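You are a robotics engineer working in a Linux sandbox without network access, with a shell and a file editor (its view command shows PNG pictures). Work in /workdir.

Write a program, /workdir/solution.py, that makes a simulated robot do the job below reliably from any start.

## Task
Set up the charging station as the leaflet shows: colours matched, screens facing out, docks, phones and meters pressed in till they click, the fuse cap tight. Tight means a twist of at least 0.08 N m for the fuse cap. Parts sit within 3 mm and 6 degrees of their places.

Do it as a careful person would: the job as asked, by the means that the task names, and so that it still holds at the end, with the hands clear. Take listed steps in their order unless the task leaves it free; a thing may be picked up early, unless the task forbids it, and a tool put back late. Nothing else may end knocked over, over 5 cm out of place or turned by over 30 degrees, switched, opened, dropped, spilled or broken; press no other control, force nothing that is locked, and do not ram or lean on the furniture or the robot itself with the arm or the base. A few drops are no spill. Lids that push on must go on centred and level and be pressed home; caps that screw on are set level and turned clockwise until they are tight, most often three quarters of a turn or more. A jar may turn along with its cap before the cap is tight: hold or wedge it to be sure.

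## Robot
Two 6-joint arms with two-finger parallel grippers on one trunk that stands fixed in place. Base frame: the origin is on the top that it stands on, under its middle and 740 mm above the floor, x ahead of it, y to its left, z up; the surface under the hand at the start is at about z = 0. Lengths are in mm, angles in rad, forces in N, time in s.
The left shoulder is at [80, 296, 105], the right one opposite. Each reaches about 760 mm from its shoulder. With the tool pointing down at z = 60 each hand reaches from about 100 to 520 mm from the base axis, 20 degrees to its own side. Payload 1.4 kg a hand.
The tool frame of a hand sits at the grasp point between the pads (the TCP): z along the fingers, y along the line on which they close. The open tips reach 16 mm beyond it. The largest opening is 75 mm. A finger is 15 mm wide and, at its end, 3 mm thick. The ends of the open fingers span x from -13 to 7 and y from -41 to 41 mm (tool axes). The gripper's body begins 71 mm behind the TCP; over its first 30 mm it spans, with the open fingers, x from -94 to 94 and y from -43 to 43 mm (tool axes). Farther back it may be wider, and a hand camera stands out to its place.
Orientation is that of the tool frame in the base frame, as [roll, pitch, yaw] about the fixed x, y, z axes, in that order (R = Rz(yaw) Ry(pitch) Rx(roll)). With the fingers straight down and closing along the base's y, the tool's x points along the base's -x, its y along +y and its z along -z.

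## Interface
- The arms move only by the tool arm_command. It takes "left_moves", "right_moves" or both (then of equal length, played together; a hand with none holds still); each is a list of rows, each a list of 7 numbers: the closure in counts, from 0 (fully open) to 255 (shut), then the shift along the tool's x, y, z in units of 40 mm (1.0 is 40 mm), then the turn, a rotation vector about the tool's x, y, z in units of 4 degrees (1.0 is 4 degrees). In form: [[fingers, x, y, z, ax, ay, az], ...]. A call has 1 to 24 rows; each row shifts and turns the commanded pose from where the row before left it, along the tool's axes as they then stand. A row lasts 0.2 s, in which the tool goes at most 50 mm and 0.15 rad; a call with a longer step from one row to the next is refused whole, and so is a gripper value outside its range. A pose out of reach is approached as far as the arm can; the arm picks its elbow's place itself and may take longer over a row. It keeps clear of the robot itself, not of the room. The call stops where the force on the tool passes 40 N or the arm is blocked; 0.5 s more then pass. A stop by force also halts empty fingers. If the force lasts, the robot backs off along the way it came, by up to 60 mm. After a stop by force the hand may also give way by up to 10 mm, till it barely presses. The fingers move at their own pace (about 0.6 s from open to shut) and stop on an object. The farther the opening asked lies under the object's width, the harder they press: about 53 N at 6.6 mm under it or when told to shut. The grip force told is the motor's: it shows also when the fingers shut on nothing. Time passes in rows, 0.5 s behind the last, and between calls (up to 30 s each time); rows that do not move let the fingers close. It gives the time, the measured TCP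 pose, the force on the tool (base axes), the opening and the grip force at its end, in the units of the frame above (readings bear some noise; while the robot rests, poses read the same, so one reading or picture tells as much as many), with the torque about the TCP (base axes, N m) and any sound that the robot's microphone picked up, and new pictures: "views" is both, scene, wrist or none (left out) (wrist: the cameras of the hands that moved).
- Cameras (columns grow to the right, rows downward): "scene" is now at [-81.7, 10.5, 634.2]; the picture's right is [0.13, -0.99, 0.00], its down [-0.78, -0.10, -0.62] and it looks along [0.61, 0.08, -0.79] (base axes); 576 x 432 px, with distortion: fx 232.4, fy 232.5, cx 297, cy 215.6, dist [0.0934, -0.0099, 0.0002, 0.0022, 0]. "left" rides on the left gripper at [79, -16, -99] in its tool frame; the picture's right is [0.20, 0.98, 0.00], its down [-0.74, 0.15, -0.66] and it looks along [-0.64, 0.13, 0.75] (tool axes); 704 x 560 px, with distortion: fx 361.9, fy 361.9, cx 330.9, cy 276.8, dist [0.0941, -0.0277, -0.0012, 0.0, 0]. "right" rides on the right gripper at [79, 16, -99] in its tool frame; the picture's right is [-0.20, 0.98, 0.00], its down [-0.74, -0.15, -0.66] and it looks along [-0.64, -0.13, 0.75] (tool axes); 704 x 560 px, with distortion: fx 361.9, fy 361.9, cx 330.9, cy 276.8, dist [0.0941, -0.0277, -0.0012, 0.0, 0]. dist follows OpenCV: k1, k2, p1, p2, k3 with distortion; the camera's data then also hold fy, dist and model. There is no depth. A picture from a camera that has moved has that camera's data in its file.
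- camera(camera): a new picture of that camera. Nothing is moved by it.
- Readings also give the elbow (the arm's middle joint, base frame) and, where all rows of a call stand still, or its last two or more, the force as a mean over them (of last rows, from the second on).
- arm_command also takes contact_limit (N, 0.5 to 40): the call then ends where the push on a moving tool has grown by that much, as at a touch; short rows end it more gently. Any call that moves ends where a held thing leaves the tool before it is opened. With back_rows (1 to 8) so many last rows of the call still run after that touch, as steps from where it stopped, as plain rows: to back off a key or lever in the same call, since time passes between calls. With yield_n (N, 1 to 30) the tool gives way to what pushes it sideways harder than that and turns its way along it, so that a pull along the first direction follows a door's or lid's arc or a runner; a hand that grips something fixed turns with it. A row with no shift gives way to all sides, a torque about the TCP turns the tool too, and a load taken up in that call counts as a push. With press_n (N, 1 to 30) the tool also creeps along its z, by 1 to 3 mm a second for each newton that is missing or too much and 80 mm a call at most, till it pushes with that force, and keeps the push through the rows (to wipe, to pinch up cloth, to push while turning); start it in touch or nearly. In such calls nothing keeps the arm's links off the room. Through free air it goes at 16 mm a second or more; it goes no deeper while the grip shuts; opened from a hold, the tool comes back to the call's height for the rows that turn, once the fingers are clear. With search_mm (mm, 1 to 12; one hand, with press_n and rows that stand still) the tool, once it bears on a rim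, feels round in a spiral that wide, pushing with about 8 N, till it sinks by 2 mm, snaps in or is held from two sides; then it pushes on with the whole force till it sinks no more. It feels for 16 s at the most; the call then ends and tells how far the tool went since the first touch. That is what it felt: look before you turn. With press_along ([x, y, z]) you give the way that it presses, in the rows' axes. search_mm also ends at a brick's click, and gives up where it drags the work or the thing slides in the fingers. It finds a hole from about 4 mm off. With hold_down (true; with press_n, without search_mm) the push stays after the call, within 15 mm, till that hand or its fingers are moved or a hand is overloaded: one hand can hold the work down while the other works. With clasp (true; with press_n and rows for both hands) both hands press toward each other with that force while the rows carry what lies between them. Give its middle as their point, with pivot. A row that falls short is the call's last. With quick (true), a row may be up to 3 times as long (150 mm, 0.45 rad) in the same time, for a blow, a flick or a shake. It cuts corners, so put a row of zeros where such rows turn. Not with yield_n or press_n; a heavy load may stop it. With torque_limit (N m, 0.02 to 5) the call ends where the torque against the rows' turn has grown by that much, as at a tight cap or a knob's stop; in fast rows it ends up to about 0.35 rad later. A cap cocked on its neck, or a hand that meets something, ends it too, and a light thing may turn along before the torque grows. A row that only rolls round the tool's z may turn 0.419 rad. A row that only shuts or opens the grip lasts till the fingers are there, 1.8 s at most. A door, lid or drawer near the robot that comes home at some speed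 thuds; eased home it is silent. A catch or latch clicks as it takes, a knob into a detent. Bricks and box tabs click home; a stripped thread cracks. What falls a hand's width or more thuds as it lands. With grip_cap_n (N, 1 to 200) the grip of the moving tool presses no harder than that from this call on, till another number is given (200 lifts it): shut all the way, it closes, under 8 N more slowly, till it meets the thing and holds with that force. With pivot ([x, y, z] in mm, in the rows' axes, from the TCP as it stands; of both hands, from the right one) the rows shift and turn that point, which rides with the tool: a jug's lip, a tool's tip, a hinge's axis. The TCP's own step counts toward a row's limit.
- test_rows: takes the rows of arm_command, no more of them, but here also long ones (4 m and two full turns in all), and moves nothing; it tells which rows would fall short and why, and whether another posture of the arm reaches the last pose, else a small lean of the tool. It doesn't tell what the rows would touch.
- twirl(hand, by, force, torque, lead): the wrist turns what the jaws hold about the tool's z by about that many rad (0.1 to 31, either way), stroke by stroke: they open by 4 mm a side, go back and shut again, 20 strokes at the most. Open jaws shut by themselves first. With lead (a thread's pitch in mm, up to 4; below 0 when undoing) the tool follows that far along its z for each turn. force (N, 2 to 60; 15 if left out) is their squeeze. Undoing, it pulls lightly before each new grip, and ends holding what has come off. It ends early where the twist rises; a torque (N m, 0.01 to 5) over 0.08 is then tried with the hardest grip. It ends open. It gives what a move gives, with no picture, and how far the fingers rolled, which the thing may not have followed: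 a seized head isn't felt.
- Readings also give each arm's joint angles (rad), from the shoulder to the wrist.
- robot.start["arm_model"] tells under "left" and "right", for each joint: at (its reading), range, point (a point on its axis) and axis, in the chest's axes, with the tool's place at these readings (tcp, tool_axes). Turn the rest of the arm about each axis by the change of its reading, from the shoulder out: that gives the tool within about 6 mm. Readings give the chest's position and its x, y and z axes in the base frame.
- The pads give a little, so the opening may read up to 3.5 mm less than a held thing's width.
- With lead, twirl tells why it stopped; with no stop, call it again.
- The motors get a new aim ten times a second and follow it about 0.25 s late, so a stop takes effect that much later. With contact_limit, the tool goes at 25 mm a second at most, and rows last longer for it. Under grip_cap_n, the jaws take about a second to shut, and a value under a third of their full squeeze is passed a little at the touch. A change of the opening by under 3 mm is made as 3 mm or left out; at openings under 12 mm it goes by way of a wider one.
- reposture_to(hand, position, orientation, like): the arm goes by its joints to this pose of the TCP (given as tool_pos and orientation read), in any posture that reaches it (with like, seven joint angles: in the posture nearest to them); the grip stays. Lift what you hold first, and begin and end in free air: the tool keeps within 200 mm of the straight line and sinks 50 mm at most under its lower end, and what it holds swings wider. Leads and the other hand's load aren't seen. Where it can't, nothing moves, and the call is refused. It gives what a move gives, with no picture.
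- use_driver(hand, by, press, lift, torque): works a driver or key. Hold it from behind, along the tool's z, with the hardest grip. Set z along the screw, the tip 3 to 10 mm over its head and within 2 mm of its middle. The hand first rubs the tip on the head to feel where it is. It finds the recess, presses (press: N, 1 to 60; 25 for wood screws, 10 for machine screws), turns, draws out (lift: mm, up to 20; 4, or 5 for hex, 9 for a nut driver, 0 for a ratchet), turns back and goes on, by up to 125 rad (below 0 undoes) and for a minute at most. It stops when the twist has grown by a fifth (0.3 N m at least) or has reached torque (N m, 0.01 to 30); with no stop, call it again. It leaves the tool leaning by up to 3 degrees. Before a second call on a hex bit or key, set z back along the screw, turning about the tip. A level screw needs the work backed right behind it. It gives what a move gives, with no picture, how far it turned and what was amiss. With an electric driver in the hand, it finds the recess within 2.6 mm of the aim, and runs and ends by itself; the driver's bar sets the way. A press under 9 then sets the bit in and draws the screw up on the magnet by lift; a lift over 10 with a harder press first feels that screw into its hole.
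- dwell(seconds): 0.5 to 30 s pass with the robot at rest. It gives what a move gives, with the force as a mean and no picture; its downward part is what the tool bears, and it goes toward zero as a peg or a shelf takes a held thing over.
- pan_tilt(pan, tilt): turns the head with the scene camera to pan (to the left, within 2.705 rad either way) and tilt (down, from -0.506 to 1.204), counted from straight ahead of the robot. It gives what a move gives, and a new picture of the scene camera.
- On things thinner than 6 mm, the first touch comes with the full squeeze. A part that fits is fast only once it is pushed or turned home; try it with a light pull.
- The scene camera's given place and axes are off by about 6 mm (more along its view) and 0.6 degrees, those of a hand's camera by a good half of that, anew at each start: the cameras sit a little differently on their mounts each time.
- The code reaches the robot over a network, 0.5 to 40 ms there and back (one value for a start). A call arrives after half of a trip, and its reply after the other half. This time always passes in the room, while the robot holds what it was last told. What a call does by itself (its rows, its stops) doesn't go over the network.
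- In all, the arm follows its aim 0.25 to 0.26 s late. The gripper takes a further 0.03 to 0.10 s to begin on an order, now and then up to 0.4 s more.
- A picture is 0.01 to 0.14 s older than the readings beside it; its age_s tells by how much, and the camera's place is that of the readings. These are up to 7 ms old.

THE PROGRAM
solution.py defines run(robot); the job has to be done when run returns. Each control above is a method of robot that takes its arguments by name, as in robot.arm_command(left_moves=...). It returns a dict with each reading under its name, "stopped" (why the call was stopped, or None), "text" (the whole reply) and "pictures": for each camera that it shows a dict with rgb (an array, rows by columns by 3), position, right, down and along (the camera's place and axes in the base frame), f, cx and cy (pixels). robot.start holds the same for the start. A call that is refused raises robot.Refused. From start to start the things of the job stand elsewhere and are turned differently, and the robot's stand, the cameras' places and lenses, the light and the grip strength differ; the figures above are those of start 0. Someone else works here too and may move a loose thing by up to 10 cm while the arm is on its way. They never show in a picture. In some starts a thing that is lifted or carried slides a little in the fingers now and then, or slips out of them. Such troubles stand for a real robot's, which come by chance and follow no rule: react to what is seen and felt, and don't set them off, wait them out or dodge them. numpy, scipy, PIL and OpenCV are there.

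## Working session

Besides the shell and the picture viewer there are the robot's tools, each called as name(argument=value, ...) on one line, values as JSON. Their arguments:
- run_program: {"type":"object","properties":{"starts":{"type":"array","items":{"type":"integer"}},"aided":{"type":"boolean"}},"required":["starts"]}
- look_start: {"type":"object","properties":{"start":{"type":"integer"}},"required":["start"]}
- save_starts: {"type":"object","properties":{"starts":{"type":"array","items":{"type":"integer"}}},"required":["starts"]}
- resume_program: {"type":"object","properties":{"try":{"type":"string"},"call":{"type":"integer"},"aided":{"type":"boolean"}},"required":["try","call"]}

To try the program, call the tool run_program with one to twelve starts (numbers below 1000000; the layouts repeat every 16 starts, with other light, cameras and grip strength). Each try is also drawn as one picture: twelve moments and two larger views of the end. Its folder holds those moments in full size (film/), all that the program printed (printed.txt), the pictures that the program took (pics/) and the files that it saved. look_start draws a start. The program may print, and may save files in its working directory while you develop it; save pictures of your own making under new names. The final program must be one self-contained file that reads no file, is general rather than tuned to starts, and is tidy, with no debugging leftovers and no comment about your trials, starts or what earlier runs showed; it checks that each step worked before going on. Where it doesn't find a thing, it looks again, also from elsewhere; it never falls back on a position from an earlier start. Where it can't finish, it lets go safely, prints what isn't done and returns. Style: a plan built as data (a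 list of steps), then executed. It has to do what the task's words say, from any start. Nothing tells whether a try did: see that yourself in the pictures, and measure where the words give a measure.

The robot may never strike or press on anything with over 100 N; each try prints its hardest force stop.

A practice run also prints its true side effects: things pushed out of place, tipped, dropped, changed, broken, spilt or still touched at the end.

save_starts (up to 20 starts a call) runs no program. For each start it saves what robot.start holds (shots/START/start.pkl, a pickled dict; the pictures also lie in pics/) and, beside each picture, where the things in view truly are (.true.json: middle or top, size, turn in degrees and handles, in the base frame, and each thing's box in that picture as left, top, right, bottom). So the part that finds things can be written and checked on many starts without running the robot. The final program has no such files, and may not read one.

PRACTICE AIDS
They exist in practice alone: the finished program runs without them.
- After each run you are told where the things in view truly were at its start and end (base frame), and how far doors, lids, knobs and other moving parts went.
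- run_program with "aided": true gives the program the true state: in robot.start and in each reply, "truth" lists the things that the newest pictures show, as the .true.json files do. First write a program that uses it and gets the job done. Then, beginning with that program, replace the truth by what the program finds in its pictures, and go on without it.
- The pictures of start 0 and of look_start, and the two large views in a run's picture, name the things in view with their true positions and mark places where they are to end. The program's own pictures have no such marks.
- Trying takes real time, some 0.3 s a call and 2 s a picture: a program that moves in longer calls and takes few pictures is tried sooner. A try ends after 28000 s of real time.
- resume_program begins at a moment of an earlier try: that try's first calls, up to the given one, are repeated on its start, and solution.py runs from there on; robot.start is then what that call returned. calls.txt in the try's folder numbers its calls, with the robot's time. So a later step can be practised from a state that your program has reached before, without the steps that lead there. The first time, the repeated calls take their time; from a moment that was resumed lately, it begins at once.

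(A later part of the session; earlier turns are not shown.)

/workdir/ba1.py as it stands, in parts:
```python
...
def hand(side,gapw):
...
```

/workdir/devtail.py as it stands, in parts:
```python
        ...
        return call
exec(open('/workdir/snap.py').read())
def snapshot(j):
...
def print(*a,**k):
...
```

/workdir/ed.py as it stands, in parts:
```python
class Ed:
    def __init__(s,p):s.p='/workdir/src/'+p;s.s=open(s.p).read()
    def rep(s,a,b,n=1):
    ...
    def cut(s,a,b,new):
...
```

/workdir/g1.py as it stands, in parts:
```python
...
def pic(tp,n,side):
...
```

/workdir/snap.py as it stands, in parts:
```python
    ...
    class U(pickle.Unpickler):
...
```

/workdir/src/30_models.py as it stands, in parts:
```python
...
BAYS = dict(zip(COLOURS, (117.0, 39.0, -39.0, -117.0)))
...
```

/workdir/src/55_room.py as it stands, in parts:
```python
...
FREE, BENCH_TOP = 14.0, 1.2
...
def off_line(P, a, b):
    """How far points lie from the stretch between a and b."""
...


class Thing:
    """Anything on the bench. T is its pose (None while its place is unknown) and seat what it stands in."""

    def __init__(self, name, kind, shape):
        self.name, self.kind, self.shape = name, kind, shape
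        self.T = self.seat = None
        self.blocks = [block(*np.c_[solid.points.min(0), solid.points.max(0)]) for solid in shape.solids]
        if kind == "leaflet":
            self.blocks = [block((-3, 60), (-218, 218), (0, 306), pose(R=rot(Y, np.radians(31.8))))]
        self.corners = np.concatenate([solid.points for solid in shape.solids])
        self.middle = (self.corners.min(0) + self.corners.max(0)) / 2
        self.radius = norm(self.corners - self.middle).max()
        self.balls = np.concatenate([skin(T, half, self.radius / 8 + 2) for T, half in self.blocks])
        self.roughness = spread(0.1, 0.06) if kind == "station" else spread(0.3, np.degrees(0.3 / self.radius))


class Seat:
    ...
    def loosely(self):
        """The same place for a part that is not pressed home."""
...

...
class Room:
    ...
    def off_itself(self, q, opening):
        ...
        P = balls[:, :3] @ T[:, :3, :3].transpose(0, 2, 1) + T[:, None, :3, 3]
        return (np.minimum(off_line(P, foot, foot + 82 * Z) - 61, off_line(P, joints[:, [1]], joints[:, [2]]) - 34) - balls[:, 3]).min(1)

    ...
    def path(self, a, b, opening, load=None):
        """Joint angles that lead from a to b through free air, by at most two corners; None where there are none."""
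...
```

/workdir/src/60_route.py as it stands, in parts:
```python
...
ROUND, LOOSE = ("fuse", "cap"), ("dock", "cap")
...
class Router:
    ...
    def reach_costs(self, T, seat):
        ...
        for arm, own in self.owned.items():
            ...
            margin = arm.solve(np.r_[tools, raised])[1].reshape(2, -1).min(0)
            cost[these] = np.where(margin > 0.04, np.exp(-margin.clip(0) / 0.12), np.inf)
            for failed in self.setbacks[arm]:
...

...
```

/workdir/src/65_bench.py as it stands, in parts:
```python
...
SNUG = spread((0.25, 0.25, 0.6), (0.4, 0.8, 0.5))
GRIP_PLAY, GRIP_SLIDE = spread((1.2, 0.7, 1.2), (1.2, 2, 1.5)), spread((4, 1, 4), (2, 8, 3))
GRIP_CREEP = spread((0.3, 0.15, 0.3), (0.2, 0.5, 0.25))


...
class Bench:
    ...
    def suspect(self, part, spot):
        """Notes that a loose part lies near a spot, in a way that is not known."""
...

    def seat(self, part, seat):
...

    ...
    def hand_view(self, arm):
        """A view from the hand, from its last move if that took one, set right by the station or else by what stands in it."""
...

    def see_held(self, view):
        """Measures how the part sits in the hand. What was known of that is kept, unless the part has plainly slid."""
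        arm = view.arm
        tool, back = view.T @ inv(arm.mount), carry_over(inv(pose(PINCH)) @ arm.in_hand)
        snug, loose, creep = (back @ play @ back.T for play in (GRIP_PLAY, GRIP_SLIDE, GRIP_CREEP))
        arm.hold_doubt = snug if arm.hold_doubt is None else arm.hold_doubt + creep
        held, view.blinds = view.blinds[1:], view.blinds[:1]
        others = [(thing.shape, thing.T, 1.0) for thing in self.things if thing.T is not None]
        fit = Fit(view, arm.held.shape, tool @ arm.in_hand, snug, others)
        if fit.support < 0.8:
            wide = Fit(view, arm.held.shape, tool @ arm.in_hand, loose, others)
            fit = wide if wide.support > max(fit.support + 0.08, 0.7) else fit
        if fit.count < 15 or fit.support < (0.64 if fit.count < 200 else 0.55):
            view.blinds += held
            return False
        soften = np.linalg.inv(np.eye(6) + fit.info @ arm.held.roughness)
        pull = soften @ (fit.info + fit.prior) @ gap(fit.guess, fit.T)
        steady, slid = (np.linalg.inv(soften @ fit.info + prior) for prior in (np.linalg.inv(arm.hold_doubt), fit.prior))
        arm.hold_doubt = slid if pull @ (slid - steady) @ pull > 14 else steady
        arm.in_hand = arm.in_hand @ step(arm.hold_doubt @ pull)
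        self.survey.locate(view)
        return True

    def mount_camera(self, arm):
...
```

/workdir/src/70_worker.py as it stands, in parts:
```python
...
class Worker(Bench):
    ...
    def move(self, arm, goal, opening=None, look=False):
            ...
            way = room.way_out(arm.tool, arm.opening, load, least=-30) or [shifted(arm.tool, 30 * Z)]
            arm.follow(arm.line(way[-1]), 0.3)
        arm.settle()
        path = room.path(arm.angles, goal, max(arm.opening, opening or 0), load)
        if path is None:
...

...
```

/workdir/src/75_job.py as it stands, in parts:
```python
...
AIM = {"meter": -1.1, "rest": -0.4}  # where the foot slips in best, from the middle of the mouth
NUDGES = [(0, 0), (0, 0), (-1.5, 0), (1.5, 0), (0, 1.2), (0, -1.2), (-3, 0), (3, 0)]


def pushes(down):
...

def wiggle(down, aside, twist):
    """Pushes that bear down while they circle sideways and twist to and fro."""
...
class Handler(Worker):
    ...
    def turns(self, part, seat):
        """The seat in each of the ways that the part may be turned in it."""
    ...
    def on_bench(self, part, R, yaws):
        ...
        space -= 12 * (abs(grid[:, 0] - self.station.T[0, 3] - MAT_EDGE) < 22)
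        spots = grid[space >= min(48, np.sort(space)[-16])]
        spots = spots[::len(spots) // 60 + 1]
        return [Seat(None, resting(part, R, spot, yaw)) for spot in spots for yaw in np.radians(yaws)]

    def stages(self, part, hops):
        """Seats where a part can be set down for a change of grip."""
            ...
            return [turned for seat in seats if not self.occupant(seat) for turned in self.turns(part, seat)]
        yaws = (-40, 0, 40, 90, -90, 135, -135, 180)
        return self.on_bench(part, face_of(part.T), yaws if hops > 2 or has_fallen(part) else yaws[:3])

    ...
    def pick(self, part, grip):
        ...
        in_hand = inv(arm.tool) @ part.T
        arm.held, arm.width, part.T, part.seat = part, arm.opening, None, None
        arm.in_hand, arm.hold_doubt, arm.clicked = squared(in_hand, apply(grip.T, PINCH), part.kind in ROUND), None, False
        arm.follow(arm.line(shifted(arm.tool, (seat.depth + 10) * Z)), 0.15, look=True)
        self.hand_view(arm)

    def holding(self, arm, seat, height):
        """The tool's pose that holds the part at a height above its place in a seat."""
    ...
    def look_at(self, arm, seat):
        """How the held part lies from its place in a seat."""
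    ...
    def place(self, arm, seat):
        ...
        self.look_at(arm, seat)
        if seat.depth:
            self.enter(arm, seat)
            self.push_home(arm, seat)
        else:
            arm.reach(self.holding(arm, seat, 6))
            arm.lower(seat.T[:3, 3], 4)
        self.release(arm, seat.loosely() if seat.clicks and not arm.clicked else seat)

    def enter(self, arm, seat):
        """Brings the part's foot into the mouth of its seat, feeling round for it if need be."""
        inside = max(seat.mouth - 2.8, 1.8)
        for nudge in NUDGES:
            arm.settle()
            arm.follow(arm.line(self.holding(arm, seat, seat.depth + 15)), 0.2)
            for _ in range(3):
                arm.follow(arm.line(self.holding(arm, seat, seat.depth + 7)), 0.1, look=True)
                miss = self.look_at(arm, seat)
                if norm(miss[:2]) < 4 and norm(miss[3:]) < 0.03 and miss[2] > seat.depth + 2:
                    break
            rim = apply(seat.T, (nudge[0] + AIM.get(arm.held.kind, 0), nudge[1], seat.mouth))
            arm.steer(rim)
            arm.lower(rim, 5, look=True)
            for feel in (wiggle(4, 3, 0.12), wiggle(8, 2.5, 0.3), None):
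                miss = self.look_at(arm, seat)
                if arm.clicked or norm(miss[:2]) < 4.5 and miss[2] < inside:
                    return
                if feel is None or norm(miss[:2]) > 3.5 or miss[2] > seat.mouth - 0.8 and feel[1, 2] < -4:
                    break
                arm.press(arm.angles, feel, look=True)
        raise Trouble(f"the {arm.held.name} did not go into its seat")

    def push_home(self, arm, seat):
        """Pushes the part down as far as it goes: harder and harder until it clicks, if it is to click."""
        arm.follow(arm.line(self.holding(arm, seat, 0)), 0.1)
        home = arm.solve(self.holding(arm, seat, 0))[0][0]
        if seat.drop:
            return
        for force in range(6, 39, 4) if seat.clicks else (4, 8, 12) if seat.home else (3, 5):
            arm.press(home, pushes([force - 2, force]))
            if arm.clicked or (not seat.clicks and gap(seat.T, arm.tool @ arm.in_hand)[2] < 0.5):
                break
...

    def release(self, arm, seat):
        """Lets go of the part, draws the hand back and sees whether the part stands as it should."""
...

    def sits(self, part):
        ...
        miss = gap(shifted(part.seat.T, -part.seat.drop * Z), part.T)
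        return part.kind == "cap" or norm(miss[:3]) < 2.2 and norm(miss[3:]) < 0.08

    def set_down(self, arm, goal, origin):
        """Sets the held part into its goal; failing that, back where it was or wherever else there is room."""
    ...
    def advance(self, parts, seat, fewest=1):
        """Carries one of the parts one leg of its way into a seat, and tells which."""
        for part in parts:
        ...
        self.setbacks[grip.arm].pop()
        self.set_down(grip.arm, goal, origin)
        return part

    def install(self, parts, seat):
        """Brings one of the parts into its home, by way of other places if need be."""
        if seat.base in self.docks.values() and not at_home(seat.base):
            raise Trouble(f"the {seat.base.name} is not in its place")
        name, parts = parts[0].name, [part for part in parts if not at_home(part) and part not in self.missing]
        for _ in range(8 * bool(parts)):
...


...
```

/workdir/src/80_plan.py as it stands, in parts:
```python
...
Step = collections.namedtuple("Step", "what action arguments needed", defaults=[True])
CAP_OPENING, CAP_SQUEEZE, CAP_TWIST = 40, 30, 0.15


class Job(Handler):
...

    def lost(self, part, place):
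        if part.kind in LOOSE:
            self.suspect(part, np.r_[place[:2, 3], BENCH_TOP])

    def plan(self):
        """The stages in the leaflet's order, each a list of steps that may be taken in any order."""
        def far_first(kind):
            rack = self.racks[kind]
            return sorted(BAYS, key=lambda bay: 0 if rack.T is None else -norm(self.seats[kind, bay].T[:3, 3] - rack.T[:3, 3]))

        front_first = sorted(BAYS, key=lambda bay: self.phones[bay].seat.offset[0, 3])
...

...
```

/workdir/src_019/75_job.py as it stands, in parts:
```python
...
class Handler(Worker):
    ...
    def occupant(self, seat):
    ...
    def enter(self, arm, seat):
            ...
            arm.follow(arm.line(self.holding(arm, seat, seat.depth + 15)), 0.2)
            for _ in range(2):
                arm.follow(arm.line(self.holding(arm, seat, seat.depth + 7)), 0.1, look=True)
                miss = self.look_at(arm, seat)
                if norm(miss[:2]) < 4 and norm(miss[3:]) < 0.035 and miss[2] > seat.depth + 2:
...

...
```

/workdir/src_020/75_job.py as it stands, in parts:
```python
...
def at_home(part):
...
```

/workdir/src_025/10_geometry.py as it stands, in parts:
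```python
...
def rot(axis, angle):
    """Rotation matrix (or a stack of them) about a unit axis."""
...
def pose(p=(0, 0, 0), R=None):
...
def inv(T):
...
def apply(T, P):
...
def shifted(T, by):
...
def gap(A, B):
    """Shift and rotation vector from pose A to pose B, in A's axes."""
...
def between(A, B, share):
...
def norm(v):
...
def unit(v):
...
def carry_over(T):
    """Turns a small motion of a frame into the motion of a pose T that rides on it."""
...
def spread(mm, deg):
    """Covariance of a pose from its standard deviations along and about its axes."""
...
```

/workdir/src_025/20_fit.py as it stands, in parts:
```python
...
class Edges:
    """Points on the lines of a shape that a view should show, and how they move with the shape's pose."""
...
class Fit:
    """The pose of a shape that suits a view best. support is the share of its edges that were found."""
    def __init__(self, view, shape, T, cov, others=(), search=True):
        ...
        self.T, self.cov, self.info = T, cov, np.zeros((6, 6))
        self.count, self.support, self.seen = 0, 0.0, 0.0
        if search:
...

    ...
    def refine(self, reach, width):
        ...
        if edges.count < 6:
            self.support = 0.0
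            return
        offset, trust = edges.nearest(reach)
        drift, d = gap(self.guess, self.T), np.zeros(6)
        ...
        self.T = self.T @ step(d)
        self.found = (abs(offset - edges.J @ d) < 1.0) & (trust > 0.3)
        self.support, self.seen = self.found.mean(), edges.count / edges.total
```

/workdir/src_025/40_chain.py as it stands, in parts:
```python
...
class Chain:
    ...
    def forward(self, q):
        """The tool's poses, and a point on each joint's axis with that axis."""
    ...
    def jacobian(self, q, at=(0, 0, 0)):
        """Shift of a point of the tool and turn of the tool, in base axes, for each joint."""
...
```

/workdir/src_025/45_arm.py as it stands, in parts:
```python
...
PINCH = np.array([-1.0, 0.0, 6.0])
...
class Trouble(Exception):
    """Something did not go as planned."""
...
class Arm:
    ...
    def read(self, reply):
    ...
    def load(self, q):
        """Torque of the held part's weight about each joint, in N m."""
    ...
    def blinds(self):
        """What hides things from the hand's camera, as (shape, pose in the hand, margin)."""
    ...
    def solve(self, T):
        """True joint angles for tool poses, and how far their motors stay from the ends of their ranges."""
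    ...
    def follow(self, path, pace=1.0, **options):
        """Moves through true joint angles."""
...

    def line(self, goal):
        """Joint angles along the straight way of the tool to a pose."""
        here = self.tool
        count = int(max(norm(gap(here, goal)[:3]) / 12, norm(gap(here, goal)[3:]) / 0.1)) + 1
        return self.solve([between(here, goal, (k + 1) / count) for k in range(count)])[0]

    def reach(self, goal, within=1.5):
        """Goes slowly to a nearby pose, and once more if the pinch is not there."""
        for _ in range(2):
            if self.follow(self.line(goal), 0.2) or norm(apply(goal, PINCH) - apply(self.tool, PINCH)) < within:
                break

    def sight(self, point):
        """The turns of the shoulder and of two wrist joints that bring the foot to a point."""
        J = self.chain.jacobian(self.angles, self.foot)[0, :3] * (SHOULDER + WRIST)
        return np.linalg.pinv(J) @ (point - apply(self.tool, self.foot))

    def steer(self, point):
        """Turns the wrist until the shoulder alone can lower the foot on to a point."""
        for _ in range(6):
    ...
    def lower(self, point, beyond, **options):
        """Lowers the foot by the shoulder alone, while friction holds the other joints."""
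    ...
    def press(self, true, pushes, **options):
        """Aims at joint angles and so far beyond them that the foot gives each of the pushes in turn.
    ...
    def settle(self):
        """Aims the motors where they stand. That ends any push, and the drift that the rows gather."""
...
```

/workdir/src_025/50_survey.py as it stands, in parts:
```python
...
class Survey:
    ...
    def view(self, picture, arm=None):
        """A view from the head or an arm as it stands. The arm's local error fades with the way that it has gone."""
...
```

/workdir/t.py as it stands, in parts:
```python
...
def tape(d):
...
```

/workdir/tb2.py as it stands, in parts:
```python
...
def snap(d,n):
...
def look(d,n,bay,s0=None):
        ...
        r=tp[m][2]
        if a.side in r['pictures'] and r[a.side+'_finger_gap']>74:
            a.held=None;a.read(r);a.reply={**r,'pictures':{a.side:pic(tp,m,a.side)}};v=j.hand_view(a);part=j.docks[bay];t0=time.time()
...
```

```bash
cd /workdir && rm -rf src_027 && cp -r src src_027 && cat > /tmp/e.py <<'E'
import sys;sys.path.insert(0,'/workdir')
from ed import Ed
with Ed('45_arm.py') as e:
    e.cut('    def line(self, goal):','    def reach(self, goal','''    def line(self, goal):
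        """Joint angles along the straight way of the tool to a pose. At a joint's end the tool leans, but keeps its way."""
        here = self.tool
        count = int(max(norm(gap(here, goal)[:3]) / 12, norm(gap(here, goal)[3:]) / 0.1)) + 1
        T = np.array([between(here, goal, (k + 1) / count) for k in range(count)])
        q, margin = self.solve(T)
        for _ in range(3 * (margin.min() < 0)):
            q = np.clip(q, *(self.chain.range + self.errors[0][:, None] + (0.01, -0.01)).T)
            miss = (T - self.chain.forward(q)[0])[:, :3] @ np.r_[self.foot, 1]
            q[:, :3] += (np.linalg.pinv(self.chain.jacobian(q, self.foot)[:, :3, :3], 0.1) @ miss[..., None])[..., 0]
        return q

    def comes_free(self, goal, pace, **options):
        """Goes straight to a pose. Says whether the hand got at least half way there, and was not held back."""
        far = norm(gap(self.tool, goal)[:3])
        self.follow(self.line(goal), pace, **options)
        return norm(gap(self.tool, goal)[:3]) < max(far / 2, 6)

''')
with Ed('55_room.py') as e:
    e.rep("foot + 82 * Z) - 61, off_line(P, joints[:, [1]], joints[:, [2]]) - 34)","foot + 82 * Z) - 66, off_line(P, joints[:, [1]], joints[:, [2]]) - 38)")
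    e.rep("        self.T = self.seat = None\n","        self.T = self.seat = None\n        self.trail = []\n")
    e.rep('''T is its pose (None while its place is unknown) and seat what it stands in."""''','''T is its pose (None while unknown), seat what it stands in and trail where it was picked up."""''')
with Ed('60_route.py') as e:
    e.rep("cost[these] = np.where(margin > 0.04,","cost[these] = np.where(margin > (0.04 if seat.base or seat is self.part.seat else 0.08),")
with Ed('70_worker.py') as e:
    e.rep("            arm.follow(arm.line(way[-1]), 0.3)\n        arm.settle()\n","""            if not arm.comes_free(way[-1], 0.3):
                arm.settle()
                raise Trouble("the hand is caught")
        arm.settle()
""")
with Ed('65_bench.py') as e:
    e.cut('    def see_held(self, view):','        soften = np','''    def see_held(self, view):
        """Measures how the part sits in the hand. What was known of that is kept, unless the part has plainly slid."""
        arm, shape = view.arm, view.arm.held.shape
        tool, back = view.T @ inv(arm.mount), carry_over(inv(pose(PINCH)) @ arm.in_hand)
        snug, sunk, loose, creep = (back @ play @ back.T for play in (GRIP_PLAY, GRIP_SINK, GRIP_SLIDE, GRIP_CREEP))
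        arm.hold_doubt = snug if arm.hold_doubt is None else arm.hold_doubt + creep
        held, view.blinds = view.blinds[1:], view.blinds[:1]
        others = [(thing.shape, thing.T, 1.0) for thing in self.things if thing.T is not None]
        fit = first = Fit(view, shape, tool @ arm.in_hand, snug, others)
        in_full_view = first.count > 0.6 * Edges(view, shape, first.T, (), 2.5).count
        down = unit(tool[:3, 1] * tool[2, 1] - Z)
        for slide in SLIDES if first.support < 0.8 else ():
            rival = Fit(view, shape, shifted(first.guess, slide * down), loose if in_full_view else sunk, others)
            if rival.support > max(first.support + 0.08, fit.support) and rival.found > 1.1 * first.found + 3:
                fit = rival
            if fit.support > 0.66:
                break
        if fit.count < 15 or fit.support < (0.64 if fit.count < 200 else 0.55):
            view.blinds += held
            return False
        if norm(gap(first.guess, fit.guess)) > 1:
            arm.in_hand, arm.hold_doubt = inv(tool) @ fit.guess, loose
''')
    e.rep('''GRIP_PLAY, GRIP_SLIDE = spread((1.2, 0.7, 1.2), (1.2, 2, 1.5)), spread((4, 1, 4), (2, 8, 3))
GRIP_CREEP = spread((0.3, 0.15, 0.3), (0.2, 0.5, 0.25))
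''','''GRIP_PLAY, GRIP_CREEP = spread((1.2, 0.7, 1.2), (1.2, 2, 1.5)), spread((0.3, 0.15, 0.3), (0.2, 0.5, 0.25))
GRIP_SINK, GRIP_SLIDE = spread((2, 0.7, 4), (1.2, 2, 1.5)), spread((4, 1, 4), (2, 8, 3))
SLIDES = (0, 8, 16, 24, 32)
''')
with Ed('20_fit.py') as e:
    e.rep("self.count, self.support, self.seen = 0, 0.0, 0.0","self.count, self.found, self.support, self.seen = 0, 0, 0.0, 0.0")
    e.rep("            self.support = 0.0\n            return\n","            self.found, self.support = 0, 0.0\n            return\n")
    e.rep('''        self.found = (abs(offset - edges.J @ d) < 1.0) & (trust > 0.3)
        self.support, self.seen = self.found.mean(), edges.count / edges.total''','''        self.hits = (abs(offset - edges.J @ d) < 1.0) & (trust > 0.3)
        self.found, self.support, self.seen = self.hits.sum(), self.hits.mean(), edges.count / edges.total''')
E
python /tmp/e.py; grep -n '\.found' src/*.py dev.py *.py | grep -v '^solution' | cut -c1-160; grep -n -A4 'def shifted' src/10_geometry.py; grep -n '^def ' src/10_geometry.py | cut -c1-90
```

```text
src/20_fit.py:215:        self.count, self.found, self.support, self.seen = 0, 0, 0.0, 0.0
src/20_fit.py:254:            self.found, self.support = 0, 0.0
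src/20_fit.py:266:        self.found, self.support, self.seen = self.hits.sum(), self.hits.mean(), edges.count / edges.total
src/65_bench.py:129:            if rival.support > max(first.support + 0.08, fit.support) and rival.found > 1.1 * first.found + 3:
dev.py:15:        if f.count>=6:dots(f.edges.uv[f.found],(0,255,0));dots(f.edges.uv[~f.found],(255,0,255))
dev.py:15:        if f.count>=6:dots(f.edges.uv[f.found],(0,255,0));dots(f.edges.uv[~f.found],(255,0,255))
32:def shifted(T, by):
33-    return pose(T[:3, 3] + by, T[:3, :3])
34-
35-
36-def step(d):
7:def rot(axis, angle):
12:def pose(p=(0, 0, 0), R=None):
20:def flat_pose(x, y, z, yaw=0.0):
24:def inv(T):
28:def apply(T, P):
32:def shifted(T, by):
36:def step(d):
41:def gap(A, B):
47:def between(A, B, share):
51:def yaw_of(T):
55:def lean_of(T):
59:def wrap(a):
63:def norm(v):
67:def unit(v):
72:def skew(v):
76:def carry_over(T):
82:def spread(mm, deg):
118:def box(x, y, z, tone=None, bevel=0.0):
128:def rounded(a, b, r, n=3):
135:def slab(axis, middle, a, b, half, r, bevel=0.0, tone=None):
143:def drum(radius, z, tone=None, at=(0, 0), sides=20):
```

```bash
cd /workdir && sed -i 's/f\.found\]/f.hits]/g' dev.py && cat > /tmp/e.py <<'E'
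import sys;sys.path.insert(0,'/workdir')
from ed import Ed
with Ed('75_job.py') as e:
    e.rep('''NUDGES = [(0, 0), (0, 0), (-1.5, 0), (1.5, 0), (0, 1.2), (0, -1.2), (-3, 0), (3, 0)]
''','''NUDGES = [(0, 0), (0, 0), (-1.5, 0), (1.5, 0), (0, 1.2), (0, -1.2), (-3, 0), (3, 0)]
CAP_OPENING, CAP_SQUEEZE, CAP_TWIST = 40, 30, 0.15
''')
    e.rep('''        spots = grid[space >= min(48, np.sort(space)[-16])]
''','''        for spot in part.trail + [part.T[:3, 3]] if part.T is not None else []:
            space -= 30 * (norm(grid - spot) < 20)
        spots = grid[space >= min(48, np.sort(space)[-16])]
''')
    e.rep('''        arm.held, arm.width, part.T, part.seat = part, arm.opening, None, None
''','''        part.trail.append(part.T[:3, 3])
        arm.held, arm.width, part.T, part.seat = part, arm.opening, None, None
''')
    e.rep('''        arm.follow(arm.line(shifted(arm.tool, (seat.depth + 10) * Z)), 0.15, look=True)
        self.hand_view(arm)
''','''        rise = seat.depth + 10
        clear = part.trail[-1][2] + rise
        for _ in range(3):
            arm.follow(arm.line(shifted(arm.tool, rise * Z)), 0.15, look=True)
            self.hand_view(arm)
            rise = clear - apply(arm.tool, arm.foot)[2]
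            if rise < 6:
                break
''')
    e.cut('        if seat.depth:\n            self.enter','    def release(self','''        if seat.depth:
            self.enter(arm, seat)
            if part is not self.cap:
                self.push_home(arm, seat)
        else:
            arm.reach(self.holding(arm, seat, 6))
            arm.lower(seat.T[:3, 3], 4)
        self.release(arm, seat.loosely() if seat.clicks and not arm.clicked else seat)

    def line_up(self, arm, seat):
        """Brings the held part to just above its seat."""
        arm.settle()
        arm.follow(arm.line(self.holding(arm, seat, seat.depth + 15)), 0.2)
        for _ in range(3):
            arm.follow(arm.line(self.holding(arm, seat, seat.depth + 7)), 0.1, look=True)
            miss = self.look_at(arm, seat)
            if arm.solve(self.holding(arm, seat, 0))[1][0] < 0:
                raise Trouble(f"the {arm.held.name} cannot reach its seat as it is held")
            if norm(miss[:2]) < 4 and norm(miss[3:]) < 0.03 and miss[2] > seat.depth + 2:
                return

    def enter(self, arm, seat):
        """Brings the part's foot into the mouth of its seat. It is in once it is seen there, or holds against a light pull."""
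        for nudge in NUDGES:
            self.line_up(arm, seat)
            rim = apply(seat.T, (nudge[0] + AIM.get(arm.held.kind, 0), nudge[1], seat.mouth))
            arm.steer(rim)
            arm.lower(rim, 5, look=True)
            if arm.held is self.cap:
                self.start_thread(arm, seat)
            elif self.feel_in(arm, seat):
                return
            sunk = gap(seat.T, arm.tool @ arm.in_hand)[2] < seat.mouth + 2
            arm.settle()
            if not arm.comes_free(shifted(arm.tool, 12 * Z), 0.15) and sunk:
                return
        raise Trouble(f"the {arm.held.name} did not go into its seat")

    def feel_in(self, arm, seat):
        """Wiggles a part that rests on the rim of its seat, and says whether its foot has gone in."""
        for feel in (wiggle(4, 3, 0.12), wiggle(8, 2.5, 0.3), None):
            miss = self.look_at(arm, seat)
            if arm.clicked or norm(miss[:2]) < 4.5 and -4 < miss[2] < max(seat.mouth - 2.8, 1.8):
                return True
            if feel is None or norm(miss[:2]) > 3.5 or miss[2] > seat.mouth - 0.8 and feel[1, 2] < -4:
                return False
            arm.press(arm.angles, feel, look=True)

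    def start_thread(self, arm, seat):
        """Wiggles the cap down on to its neck and gives it the first bit of a turn."""
        arm.press(arm.angles, wiggle(4, 3, 0.12))
        turn = seat.T @ pose(-3 * Z, rot(Z, np.radians(-15))) @ inv(seat.T)
        arm.follow(arm.line(turn @ arm.tool), 0.3)

    def push_home(self, arm, seat):
        """Pushes the part down as far as it goes: harder and harder until it clicks, if it is to click."""
        arm.follow(arm.line(self.holding(arm, seat, 0)), 0.1)
        home = arm.solve(self.holding(arm, seat, 0))[0][0]
        if seat.drop:
            return
        for force in range(6, 39, 4) if seat.clicks else (4, 8, 12) if seat.home else (3, 5):
            arm.press(home, pushes([force - 2, force]))
            miss = gap(seat.T, arm.tool @ arm.in_hand)
            astray = norm(miss[:2]) > 5 + force / 3 or miss[2] < -5 - force / 2
            if arm.clicked or astray or not seat.clicks and miss[2] < 0.5:
                break
        arm.press(home, pushes(np.linspace(force, 2, 2 + force // 5)[1:]), look=True)
        miss = self.look_at(arm, seat)
        if not arm.clicked and (norm(miss[:2]) > 5 or abs(miss[2]) > max(seat.mouth, 6)):
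            raise Trouble(f"the {arm.held.name} gave way beside its seat")

''')
    e.rep('''        return part.kind == "cap" or norm(miss[:3]) < 2.2 and norm(miss[3:]) < 0.08
''','''        return part.kind in ROUND or norm(miss[:3]) < 2.2 and norm(miss[3:]) < 0.08
''')
    e.rep('''        if seat.base in self.docks.values() and not at_home(seat.base):
            raise Trouble(f"the {seat.base.name} is not in its place")
''','''        under = self.fuse if self.cap in parts else seat.base
        if under is not self.station and not at_home(under):
            raise Trouble(f"the {under.name} is not in its place")
''')
with Ed('80_plan.py') as e:
    e.rep('CAP_OPENING, CAP_SQUEEZE, CAP_TWIST = 40, 30, 0.15\n','')
    e.cut('    def lost(self, part, place):','    def plan(self)','''    def lost(self, part, place):
        """Notes where a part that has left the hand is likely to be: in a seat right below, or else on the bench."""
        below = [seat for seat in self.free_seats(part) if norm((seat.T - place)[:2, 3]) < 30]
        if below:
            self.seat(part, min(self.turns(part, below[0]), key=lambda seat: norm(gap(seat.T, place)[3:])))
            self.unsure.add(part)
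        elif part.kind in LOOSE:
            self.suspect(part, np.r_[place[:2, 3], BENCH_TOP])

''')
    e.rep('''        for _ in range(3):
            self.missing.clear()
''','''        for _ in range(2):
            self.missing.clear()
''')
with Ed('75_job.py') as e:
    e.cut('    def stages(self, part, hops):','        yaws = (-40','''    def free_seats(self, part):
        """The empty slots and holes that hold a part of this kind upright."""
        holes = [self.seats[part.kind, bay].loosely() for bay in BAYS if part.kind in ("rest", "meter")]
        return [seat for seat in self.slots.get(part.kind, []) + holes if not self.occupant(seat)]

    def stages(self, part, hops):
        """Seats where a part can be set down for a change of grip."""
        if part.kind in self.slots:
            return [turned for seat in self.free_seats(part) for turned in self.turns(part, seat)]
''')
E
python /tmp/e.py; python build.py; cat plantest.py | head -20; sed -n '/^def experiment/,$p' exp*.py 2>/dev/null | head -5; ls
```

```text
2396 lines
from data import *
LAY=pickle.load(open('layouts.pkl','rb'))
def world(d):
    L=load(d)
    class R:start=L[0]['rep']
    b=Job(R);lay=LAY[d];z=np.zeros((6,6))
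    b.survey.put(b.station,flat_pose(*lay['S'][:3,3]),z);b.survey.put(b.leaflet,lay['leaflet'],z)
    for k in RACKS:b.put(b.racks[k],lay[k],z)
    for ph,f in zip(b.phones.values(),(1,3,0,2)):b.seat(ph,Seat(b.racks['phone'],pose(RACKS['phone'][1][f]),24,SLOT_PLAY['phone']))
    for c in BAYS:b.put(b.docks[c],lay[c],z)
    b.put(b.cap,lay['dark'],z)
    for a in b.arms:a.q=a.parked
    return b
def desc(part,T,g):
    W=T@g.T;return '%s%.0f'%(g.arm.side[0],np.degrees(np.arccos(-W[2,2])))
if __name__=='__main__':
  for k in map(int,sys.argv[1:]):
    d=RUNS[k];b=world(d);t0=time.time();print('==',k,b.station.T[:2,3].round())
    ff=lambda k:sorted(BAYS,key=lambda c:-norm(b.seats[k,c].T[:3,3]-b.racks[k].T[:3,3]))
    steps=[([b.fuse],b.seats['fuse']),([b.cap],b.seats['cap'])]+[(b.rests,b.seats['rest',c]) for c in ff('rest')]+[([b.docks[c]],b.seats['dock',c]) for c in BAYS]+[([b.phones[c]],b.seats['phone',c]) for c in ('green','red','blue','yellow')]+[(b.meters,b.seats['meter',c]) for c in ff('meter')]
__pycache__
an1.py
an2.py
an3.py
an4.py
an5.py
an6.py
ba0.pkl
ba0.py
ba1.pkl
ba1.py
ba2.pkl
ba2.py
big.py
bl.py
build.py
cal1.py
cal2.pkl
cal2.py
coll.py
data.py
db1.py
dev.py
devtail.py
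ed.py
fing.py
g1.py
g2.py
id1.py
id2.py
kin.py
layouts.pkl
lg.sh
m1.pkl
m1.py
m2.py
mi.py
mi2.py
mksnap.py
mont.py
parts.py
pics
pk.py
plantest.py
plot.py
rp.py
rt1.py
rt2.py
rt3.py
runs
self2.pkl
selfc.py
selfc2.py
selfc3.py
shots
sl.py
slides.py
sm.py
snap.py
solution.py
src
src_019
src_020
src_025
src_027
st1.py
start0
t.pkl
t.py
t2.py
tb1.py
tb2.py
tb3.py
v
vis.py
xlib.py
```

```bash
cd /workdir && cat snap.py | head -30; cat g1.py | head -12; cat > /tmp/d3.py <<'E'
import sys;sys.path.insert(0,'/workdir')
from tb2 import *
def tp_get(d,ns):
    f=open('runs/%s/tape.pkl'%d,'rb');pickle.load(f);out={}
    for n in range(1,max(ns)+1):
        x=pickle.load(f)
        if n in ns:out[n]=x
    return out
for d,s0,ns in (('027_start47',775,(775,777,780)),('027_start42',437,(439,442,444)),('027_start47',40,(42,45,46,51,54)),('027_start36',458,(456,458))):
    tp=tp_get(d,ns);j=snap(d,s0);a=[a for a in j.arms if a.held]
    if not a:print('none');continue
    a=a[0]
    for m in ns:
        r=tp[m][2]
        if a.side not in r['pictures']:continue
        a.read(r);a.reply={**r,'pictures':{a.side:pic(tp,m,a.side)}};old=a.in_hand;t0=time.time();v=j.hand_view(a)
        print(d,m,a.held.name,v.holds_part,gap(old,a.in_hand)*np.repeat([1,57.3],3),'%.2f'%(time.time()-t0))
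E
python /tmp/d3.py
```

```text
import pickle
_MY=('Job','Bench','Worker','Handler','Arm','Chain','Survey','Thing','Seat','Shape','Solid','Grip')
def snap_dump(job,path):
    class P(pickle.Pickler):
        def persistent_id(s,o):
            if isinstance(o,type) and o.__name__ in _MY:return o.__name__
            if o is job.robot:return 'robot'
            if type(o) is dict and 'pictures' in o:return 'reply'
    with open(path,'wb') as f:P(f).dump(job)
def snap_load(path,ns,robot=None):
    class U(pickle.Unpickler):
        def persistent_load(s,k):return robot if k=='robot' else ({**robot.start,'pictures':{}} if robot else {}) if k=='reply' else ns[k]
    return U(open(path,'rb')).load()
from dev import *
from snap import *
from t import tape
def pic(tp,n,side):
    p=dict(tp[n][2]['pictures'][side]);p['rgb']=cv2.imdecode(p['rgb'],1);return p
if __name__=='__main__':
  tp=tape('runs/022_start40')
  e=snap_load('runs/022_start40/snap/609.pkl',globals());print(e.arms[1].errors[0],e.arms[0].errors[0],e.station.T[:3,3])
  for n in (11,13,15,17,19):
    j=snap_load('runs/022_start40/snap/7.pkl',globals());a=j.arms[1];a.read(tp[n][2]);v=j.survey.view(pic(tp,n,'right'),a)
    b=e.arms[1];b.read(tp[n][2]);true=inv(b.tool@b.mount)@e.station.T;d=gap(j.station.T,v.T@true);C=j.survey.doubt(v,j.station)
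    print(n,d*np.repeat([1,57.3],3),np.sqrt(np.diag(C))*np.repeat([1,57.3],3),'mahal %.1f'%np.sqrt(d@np.linalg.solve(C+spread(1,.3),d)),[gap(v.T@true,T)[[0,1,5]].round(2) for T in spot_sketch(v,station_sketch(),STATION_TOP,(-8,0,8),j.station.T[:3,3])])
027_start47 775 red phone True [ -5.91  -1.58 -21.96  -0.87   1.09  -0.3 ] 0.22
027_start47 777 red phone True [-4.8   0.46 -0.26  0.21  2.46 -0.16] 0.18
027_start47 780 red phone True [-19.66   0.05   2.35   0.07   9.51   0.38] 0.16
027_start42 439 blue phone True [ 25.88   1.4    2.6    1.15 -14.8   -2.59] 0.18
027_start42 442 blue phone True [-0.12  0.03  0.02  0.08  0.05 -0.17] 0.21
027_start42 444 blue phone True [-0.23 -0.01  0.    0.02  0.12 -0.07] 0.24
027_start47 42 fuse cap True [ 0.02 -0.    0.08 -0.01 -0.44 -0.13] 0.12
027_start47 45 fuse cap True [-0.06 -0.02  0.06 -0.03 -0.15 -0.01] 0.10
027_start47 46 fuse cap False [0. 0. 0. 0. 0. 0.] 0.20
027_start47 51 fuse cap True [ 0.15  0.11 -0.53  0.32 -0.55 -0.1 ] 0.11
027_start47 54 fuse cap False [0. 0. 0. 0. 0. 0.] 0.20
027_start36 456 blue phone False [0. 0. 0. 0. 0. 0.] 0.51
027_start36 458 blue phone True [ 1.12  1.11 -2.23  0.49  0.25 -0.17] 0.25
```

```bash
cd /workdir && cat > /tmp/e.py <<'E'
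import sys;sys.path.insert(0,'/workdir')
from ed import Ed
with Ed('45_arm.py') as e:
    e.rep('''        self.follow(self.line(goal), pace, **options)
        return norm(gap(self.tool, goal)[:3]) < max(far / 2, 6)
''','''        return self.follow(self.line(goal), pace) == "out of reach" or norm(gap(self.tool, goal)[:3]) < max(far / 2, 6)
''')
    e.rep('def comes_free(self, goal, pace, **options):','def comes_free(self, goal, pace):')
with Ed('75_job.py') as e:
    e.rep('''        self.set_down(grip.arm, goal, origin)
''','''        slid = norm(apply(inv(grip.arm.in_hand), PINCH) - apply(grip.T, PINCH)) > 12
        self.set_down(grip.arm, origin if slid else goal, origin)
''')
    e.rep('''        """Carries one of the parts one leg of its way into a seat, and tells which."""''','''        """Carries one of the parts one leg of its way into a seat, and tells which. One that slides at once is put back."""''')
s=open('/workdir/snap.py').read()
if 'trail' not in s:
    s=s.replace("    return U(open(path,'rb')).load()","    j=U(open(path,'rb')).load()\n    for t in j.things:vars(t).setdefault('trail',[])\n    return j")
    open('/workdir/snap.py','w').write(s)
E
python /tmp/e.py; python build.py; (timeout 560 python plantest.py 0 1 2 3 4 5 6 > /tmp/p1.txt 2>&1 & timeout 560 python plantest.py 7 8 9 10 11 12 13 14 > /tmp/p2.txt 2>&1; wait); cat /tmp/p1.txt /tmp/p2.txt | grep -c '=='; grep -i -e none -e Error /tmp/p1.txt /tmp/p2.txt | cut -c1-200 | head
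```

```text
2396 lines
15
```

run_program(starts=[33,35,36,42,46,47], aided=true)

```text
start 33: the program ran to its end; ended at 1466 s after 877 calls; force stops 0; side effects: none; picture: runs/028_start33/film.png
truly, at the start (base frame, mm): back rest middle [374.0, -277.0, 51.0], turned -103.0 degrees; back rest middle [417.0, -286.0, 51.0], turned -103.0 degrees; back rest middle [460.0, -296.0, 51.0], turned -103.0 degrees; back rest middle [503.0, -306.0, 51.0], turned -103.0 degrees; red dock middle [316.0, 146.0, 15.0], turned -64.0 degrees; red phone middle [418.0, 257.0, 70.0], turned -93.0 degrees; plug-in meter middle [290.0, -149.0, 41.0], turned -86.0 degrees; yellow dock middle [382.0, 362.0, 15.0], turned -93.0 degrees; yellow phone middle [522.0, 252.0, 70.0], turned -93.0 degrees; plug-in meter middle [293.0, -197.0, 41.0], turned -86.0 degrees; green dock middle [128.0, 36.0, 13.0], turned -55.0 degrees; green phone middle [366.0, 260.0, 70.0], turned -93.0 degrees; plug-in meter middle [296.0, -245.0, 41.0], turned -86.0 degrees; blue dock middle [210.0, 80.0, 15.0], turned -118.0 degrees; blue phone middle [470.0, 255.0, 70.0], turned -93.0 degrees; plug-in meter middle [299.0, -293.0, 41.0], turned -86.0 degrees
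truly, at the end (base frame, mm): back rest middle [460.0, 110.0, 59.0], turned -90.0 degrees; back rest middle [460.0, 32.0, 59.0], turned -90.0 degrees; back rest middle [460.0, -46.0, 59.0], turned -90.0 degrees; back rest middle [461.0, -124.0, 59.0], turned -90.0 degrees; red dock middle [440.0, 110.0, 41.0], turned -90.0 degrees; red phone middle [450.0, 110.0, 110.0], turned -90.0 degrees; plug-in meter middle [384.0, 110.0, 57.0], turned -90.0 degrees; yellow dock middle [440.0, 32.0, 41.0], turned -89.0 degrees; yellow phone middle [521.0, 253.0, 70.0], turned -92.0 degrees; plug-in meter middle [384.0, -46.0, 57.0], turned -89.0 degrees; green dock middle [440.0, -46.0, 41.0], turned -89.0 degrees; green phone middle [450.0, -46.0, 110.0], turned -90.0 degrees; plug-in meter middle [384.0, 32.0, 57.0], turned -89.0 degrees; blue dock middle [440.0, -124.0, 41.0], turned -90.0 degrees; blue phone middle [450.0, -124.0, 110.0], turned -89.0 degrees; plug-in meter middle [384.0, -124.0, 57.0], turned -89.0 degrees
the red phone: the red phone was not where it had been
the blue phone gave way beside its seat; trying another way
the hand is caught; trying another way
the blue phone did not go into its seat; trying another way
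the yellow phone: no yellow phone got into its seat
not done: the yellow phone
clock 1466 calls 877 cpu 149

start 35: the program ran to its end; ended at 1050 s after 603 calls; force stops 0; side effects: none; picture: runs/028_start35/film.png
truly, at the start (base frame, mm): back rest middle [375.0, -260.0, 51.0], turned -91.0 degrees; back rest middle [419.0, -261.0, 51.0], turned -91.0 degrees; back rest middle [463.0, -262.0, 51.0], turned -91.0 degrees; back rest middle [507.0, -262.0, 51.0], turned -91.0 degrees; red dock middle [200.0, 158.0, 14.0], turned -149.0 degrees; red phone middle [322.0, 382.0, 70.0], turned -73.0 degrees; plug-in meter middle [282.0, 2.0, 41.0], turned -81.0 degrees; yellow dock middle [212.0, 5.0, 15.0], turned 89.0 degrees; yellow phone middle [422.0, 414.0, 70.0], turned -73.0 degrees; plug-in meter middle [290.0, -45.0, 41.0], turned -81.0 degrees; green dock middle [511.0, 110.0, 15.0], turned 2.0 degrees; green phone middle [273.0, 367.0, 70.0], turned -73.0 degrees; plug-in meter middle [298.0, -93.0, 41.0], turned -81.0 degrees; blue dock middle [296.0, 140.0, 15.0], turned 0.0 degrees; blue phone middle [372.0, 398.0, 70.0], turned -73.0 degrees; plug-in meter middle [306.0, -140.0, 41.0], turned -81.0 degrees
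truly, at the end (base frame, mm): back rest middle [459.0, 210.0, 59.0], turned -90.0 degrees; back rest middle [460.0, 132.0, 59.0], turned -90.0 degrees; back rest middle [460.0, 54.0, 59.0], turned -90.0 degrees; back rest middle [461.0, -24.0, 59.0], turned -90.0 degrees; red dock middle [440.0, 210.0, 41.0], turned -90.0 degrees; red phone middle [450.0, 210.0, 110.0], turned -90.0 degrees; plug-in meter middle [384.0, 210.0, 57.0], turned -90.0 degrees; yellow dock middle [440.0, 132.0, 41.0], turned -90.0 degrees; yellow phone middle [450.0, 132.0, 110.0], turned -90.0 degrees; plug-in meter middle [384.0, 132.0, 57.0], turned -90.0 degrees; green dock middle [440.0, 54.0, 41.0], turned -90.0 degrees; green phone middle [450.0, 54.0, 110.0], turned -89.0 degrees; plug-in meter middle [384.0, -24.0, 57.0], turned -90.0 degrees; blue dock middle [440.0, -24.0, 41.0], turned -90.0 degrees; blue phone middle [450.0, -24.0, 110.0], turned -90.0 degrees; plug-in meter middle [384.0, 54.0, 57.0], turned -90.0 degrees
the yellow dock: the yellow dock slipped out of the hand
LOST yellow dock [214.   4.  26.] #334
done
clock 1050 calls 603 cpu 93

start 36: the program ran to its end; ended at 1123 s after 630 calls; force stops 0; side effects: none; picture: runs/028_start36/film.png
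truly, at the start (base frame, mm): back rest middle [422.0, -168.0, 51.0], turned -119.0 degrees; back rest middle [461.0, -189.0, 51.0], turned -119.0 degrees; back rest middle [499.0, -211.0, 51.0], turned -119.0 degrees; back rest middle [538.0, -232.0, 51.0], turned -119.0 degrees; red dock middle [248.0, 97.0, 15.0], turned 163.0 degrees; red phone middle [382.0, 363.0, 70.0], turned -83.0 degrees; plug-in meter middle [277.0, -7.0, 41.0], turned -88.0 degrees; yellow dock middle [618.0, 392.0, 13.0], turned -37.0 degrees; yellow phone middle [485.0, 377.0, 70.0], turned -83.0 degrees; plug-in meter middle [278.0, -55.0, 41.0], turned -88.0 degrees; green phone middle [331.0, 357.0, 70.0], turned -83.0 degrees; plug-in meter middle [280.0, -103.0, 41.0], turned -88.0 degrees; blue dock middle [346.0, -21.0, 15.0], turned 77.0 degrees; blue phone middle [434.0, 370.0, 70.0], turned -83.0 degrees; plug-in meter middle [282.0, -151.0, 41.0], turned -88.0 degrees; fuse cap middle [157.0, -201.0, 10.0], turned 108.0 degrees
truly, at the end (base frame, mm): back rest middle [460.0, 260.0, 59.0], turned -90.0 degrees; back rest middle [459.0, 182.0, 59.0], turned -90.0 degrees; back rest middle [460.0, 104.0, 59.0], turned -90.0 degrees; back rest middle [461.0, 26.0, 59.0], turned -90.0 degrees; red dock middle [440.0, 260.0, 41.0], turned -90.0 degrees; red phone middle [450.0, 260.0, 110.0], turned -89.0 degrees; plug-in meter middle [384.0, 260.0, 57.0], turned -91.0 degrees; yellow dock middle [440.0, 182.0, 41.0], turned -89.0 degrees; yellow phone middle [450.0, 182.0, 110.0], turned -89.0 degrees; plug-in meter middle [384.0, 182.0, 57.0], turned -91.0 degrees; green dock middle [440.0, 104.0, 41.0], turned -90.0 degrees; green phone middle [450.0, 104.0, 110.0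], turned -89.0 degrees; plug-in meter middle [384.0, 104.0, 57.0], turned -91.0 degrees; blue dock middle [440.0, 26.0, 41.0], turned -90.0 degrees; blue phone middle [450.0, 26.0, 110.0], turned -90.0 degrees; plug-in meter middle [384.0, 26.0, 57.0], turned -89.0 degrees
the red bay's back rest: the back rest was not where it had been
done
clock 1123 calls 630 cpu 97

start 42: the program ran to its end; ended at 1102 s after 639 calls; force stops 0; side effects: none; picture: runs/028_start42/film.png
truly, at the start (base frame, mm): back rest middle [459.0, -368.0, 51.0], turned -58.0 degrees; back rest middle [496.0, -345.0, 51.0], turned -58.0 degrees; back rest middle [534.0, -321.0, 51.0], turned -58.0 degrees; back rest middle [571.0, -298.0, 51.0], turned -58.0 degrees; fuse middle [341.0, -269.0, 24.0], turned -63.0 degrees; red dock middle [264.0, 41.0, 15.0], turned -91.0 degrees; red phone middle [332.0, 294.0, 70.0], turned -98.0 degrees; plug-in meter middle [255.0, -98.0, 41.0], turned -63.0 degrees; yellow dock middle [324.0, 40.0, 15.0], turned -9.0 degrees; yellow phone middle [436.0, 280.0, 70.0], turned -98.0 degrees; plug-in meter middle [276.0, -141.0, 41.0], turned -63.0 degrees; green dock middle [216.0, -357.0, 15.0], turned -101.0 degrees; green phone middle [276.0, 302.0, 70.0], turned -98.0 degrees; plug-in meter middle [298.0, -184.0, 41.0], turned -63.0 degrees; blue dock middle [281.0, 175.0, 15.0], turned -120.0 degrees; blue phone middle [384.0, 287.0, 70.0], turned -98.0 degrees
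truly, at the end (base frame, mm): back rest middle [460.0, 110.0, 59.0], turned -90.0 degrees; back rest middle [459.0, 32.0, 59.0], turned -90.0 degrees; back rest middle [461.0, -46.0, 59.0], turned -90.0 degrees; back rest middle [461.0, -124.0, 59.0], turned -90.0 degrees; red dock middle [440.0, 110.0, 41.0], turned -90.0 degrees; red phone middle [450.0, 110.0, 110.0], turned -90.0 degrees; plug-in meter middle [384.0, -124.0, 57.0], turned -90.0 degrees; yellow dock middle [440.0, 32.0, 41.0], turned -90.0 degrees; yellow phone middle [450.0, 32.0, 110.0], turned -90.0 degrees; plug-in meter middle [384.0, -46.0, 57.0], turned -90.0 degrees; green dock middle [440.0, -46.0, 41.0], turned -90.0 degrees; green phone middle [450.0, -46.0, 110.0], turned -90.0 degrees; plug-in meter middle [384.0, 32.0, 57.0], turned -90.0 degrees; blue dock middle [440.0, -124.0, 41.0], turned -90.0 degrees; blue phone middle [450.0, -124.0, 110.0], turned -92.0 degrees; plug-in meter middle [384.0, 110.0, 57.0], turned -89.0 degrees
the green phone: the fingers missed the green phone
the green phone: no grip was found for the green phone
done
clock 1102 calls 639 cpu 95

start 46: the program ran to its end; ended at 1113 s after 618 calls; force stops 0; side effects: none; picture: runs/028_start46/film.png
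truly, at the start (base frame, mm): back rest middle [436.0, -155.0, 51.0], turned -64.0 degrees; back rest middle [476.0, -136.0, 51.0], turned -64.0 degrees; back rest middle [515.0, -116.0, 51.0], turned -64.0 degrees; back rest middle [555.0, -97.0, 51.0], turned -64.0 degrees; red dock middle [308.0, 533.0, 15.0], turned -25.0 degrees; red phone middle [459.0, 454.0, 70.0], turned -84.0 degrees; plug-in meter middle [264.0, 104.0, 41.0], turned -78.0 degrees; yellow dock middle [154.0, 453.0, 13.0], turned 73.0 degrees; yellow phone middle [562.0, 465.0, 70.0], turned -84.0 degrees; plug-in meter middle [274.0, 57.0, 41.0], turned -78.0 degrees; green dock middle [191.0, 24.0, 13.0], turned -52.0 degrees; green phone middle [407.0, 449.0, 70.0], turned -84.0 degrees; plug-in meter middle [284.0, 10.0, 41.0], turned -78.0 degrees; blue dock middle [256.0, 260.0, 15.0], turned -56.0 degrees; blue phone middle [510.0, 460.0, 70.0], turned -84.0 degrees; plug-in meter middle [293.0, -37.0, 41.0], turned -78.0 degrees
truly, at the end (base frame, mm): back rest middle [461.0, 310.0, 59.0], turned -90.0 degrees; back rest middle [459.0, 232.0, 59.0], turned -90.0 degrees; back rest middle [460.0, 154.0, 59.0], turned -90.0 degrees; back rest middle [460.0, 76.0, 59.0], turned -90.0 degrees; red dock middle [440.0, 310.0, 41.0], turned -90.0 degrees; red phone middle [450.0, 310.0, 110.0], turned -90.0 degrees; plug-in meter middle [384.0, 310.0, 57.0], turned -89.0 degrees; yellow dock middle [440.0, 232.0, 41.0], turned -90.0 degrees; yellow phone middle [450.0, 232.0, 110.0], turned -90.0 degrees; plug-in meter middle [384.0, 232.0, 57.0], turned -89.0 degrees; green dock middle [440.0, 154.0, 41.0], turned -90.0 degrees; green phone middle [450.0, 154.0, 110.0], turned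 -89.0 degrees; plug-in meter middle [384.0, 154.0, 57.0], turned -90.0 degrees; blue dock middle [440.0, 76.0, 41.0], turned -91.0 degrees; blue phone middle [450.0, 76.0, 110.0], turned -90.0 degrees; plug-in meter middle [384.0, 76.0, 57.0], turned -89.0 degrees
the yellow dock: the yellow dock slipped out of the hand
LOST yellow dock [199. 455.  11.] #346
done
clock 1113 calls 618 cpu 103

start 47: the program ran to its end; ended at 2461 s after 1545 calls; force stops 0; side effects: none; picture: runs/028_start47/film.png
truly, at the start (base frame, mm): back rest middle [325.0, -81.0, 51.0], turned -88.0 degrees; back rest middle [369.0, -79.0, 51.0], turned -88.0 degrees; back rest middle [413.0, -78.0, 51.0], turned -88.0 degrees; back rest middle [457.0, -77.0, 51.0], turned -88.0 degrees; red dock middle [231.0, 134.0, 15.0], turned -59.0 degrees; red phone middle [322.0, 431.0, 70.0], turned -89.0 degrees; plug-in meter middle [207.0, 66.0, 41.0], turned -87.0 degrees; yellow dock middle [250.0, 279.0, 15.0], turned 12.0 degrees; yellow phone middle [426.0, 433.0, 70.0], turned -89.0 degrees; plug-in meter middle [209.0, 18.0, 41.0], turned -87.0 degrees; green dock middle [184.0, 297.0, 15.0], turned -28.0 degrees; green phone middle [270.0, 430.0, 70.0], turned -89.0 degrees; plug-in meter middle [212.0, -30.0, 41.0], turned -87.0 degrees; blue dock middle [318.0, 578.0, 14.0], turned 94.0 degrees; blue phone middle [374.0, 432.0, 70.0], turned -89.0 degrees; plug-in meter middle [214.0, -78.0, 41.0], turned -87.0 degrees
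truly, at the end (base frame, mm): back rest middle [410.0, 232.0, 59.0], turned -90.0 degrees; back rest middle [410.0, 154.0, 59.0], turned -90.0 degrees; red dock middle [390.0, 310.0, 41.0], turned -90.0 degrees; red phone middle [400.0, 310.0, 110.0], turned -90.0 degrees; plug-in meter middle [334.0, 76.0, 57.0], turned -89.0 degrees; yellow dock middle [390.0, 232.0, 41.0], turned -90.0 degrees; yellow phone middle [400.0, 232.0, 110.0], turned -90.0 degrees; plug-in meter middle [334.0, 154.0, 57.0], turned -90.0 degrees; green dock middle [390.0, 154.0, 41.0], turned -90.0 degrees; green phone middle [400.0, 154.0, 110.0], turned -90.0 degrees; plug-in meter middle [334.0, 232.0, 57.0], turned -90.0 degrees; blue dock middle [390.0, 76.0, 41.0], turned -89.0 degrees; blue phone middle [400.0, 76.0, 110.0], turned -90.0 degrees; plug-in meter middle [334.0, 310.0, 57.0], turned -90.0 degrees; fuse cap middle [390.0, 12.0, 50.0], turned -152.0 degrees; phone holder middle [348.0, 432.0, 17.0], turned -89.0 degrees
the meter did not go into its seat; trying another way
the way to the seat of the meter is blocked; trying another way
the meter gave way beside its seat; trying another way
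done
clock 2461 calls 1545 cpu 200
```

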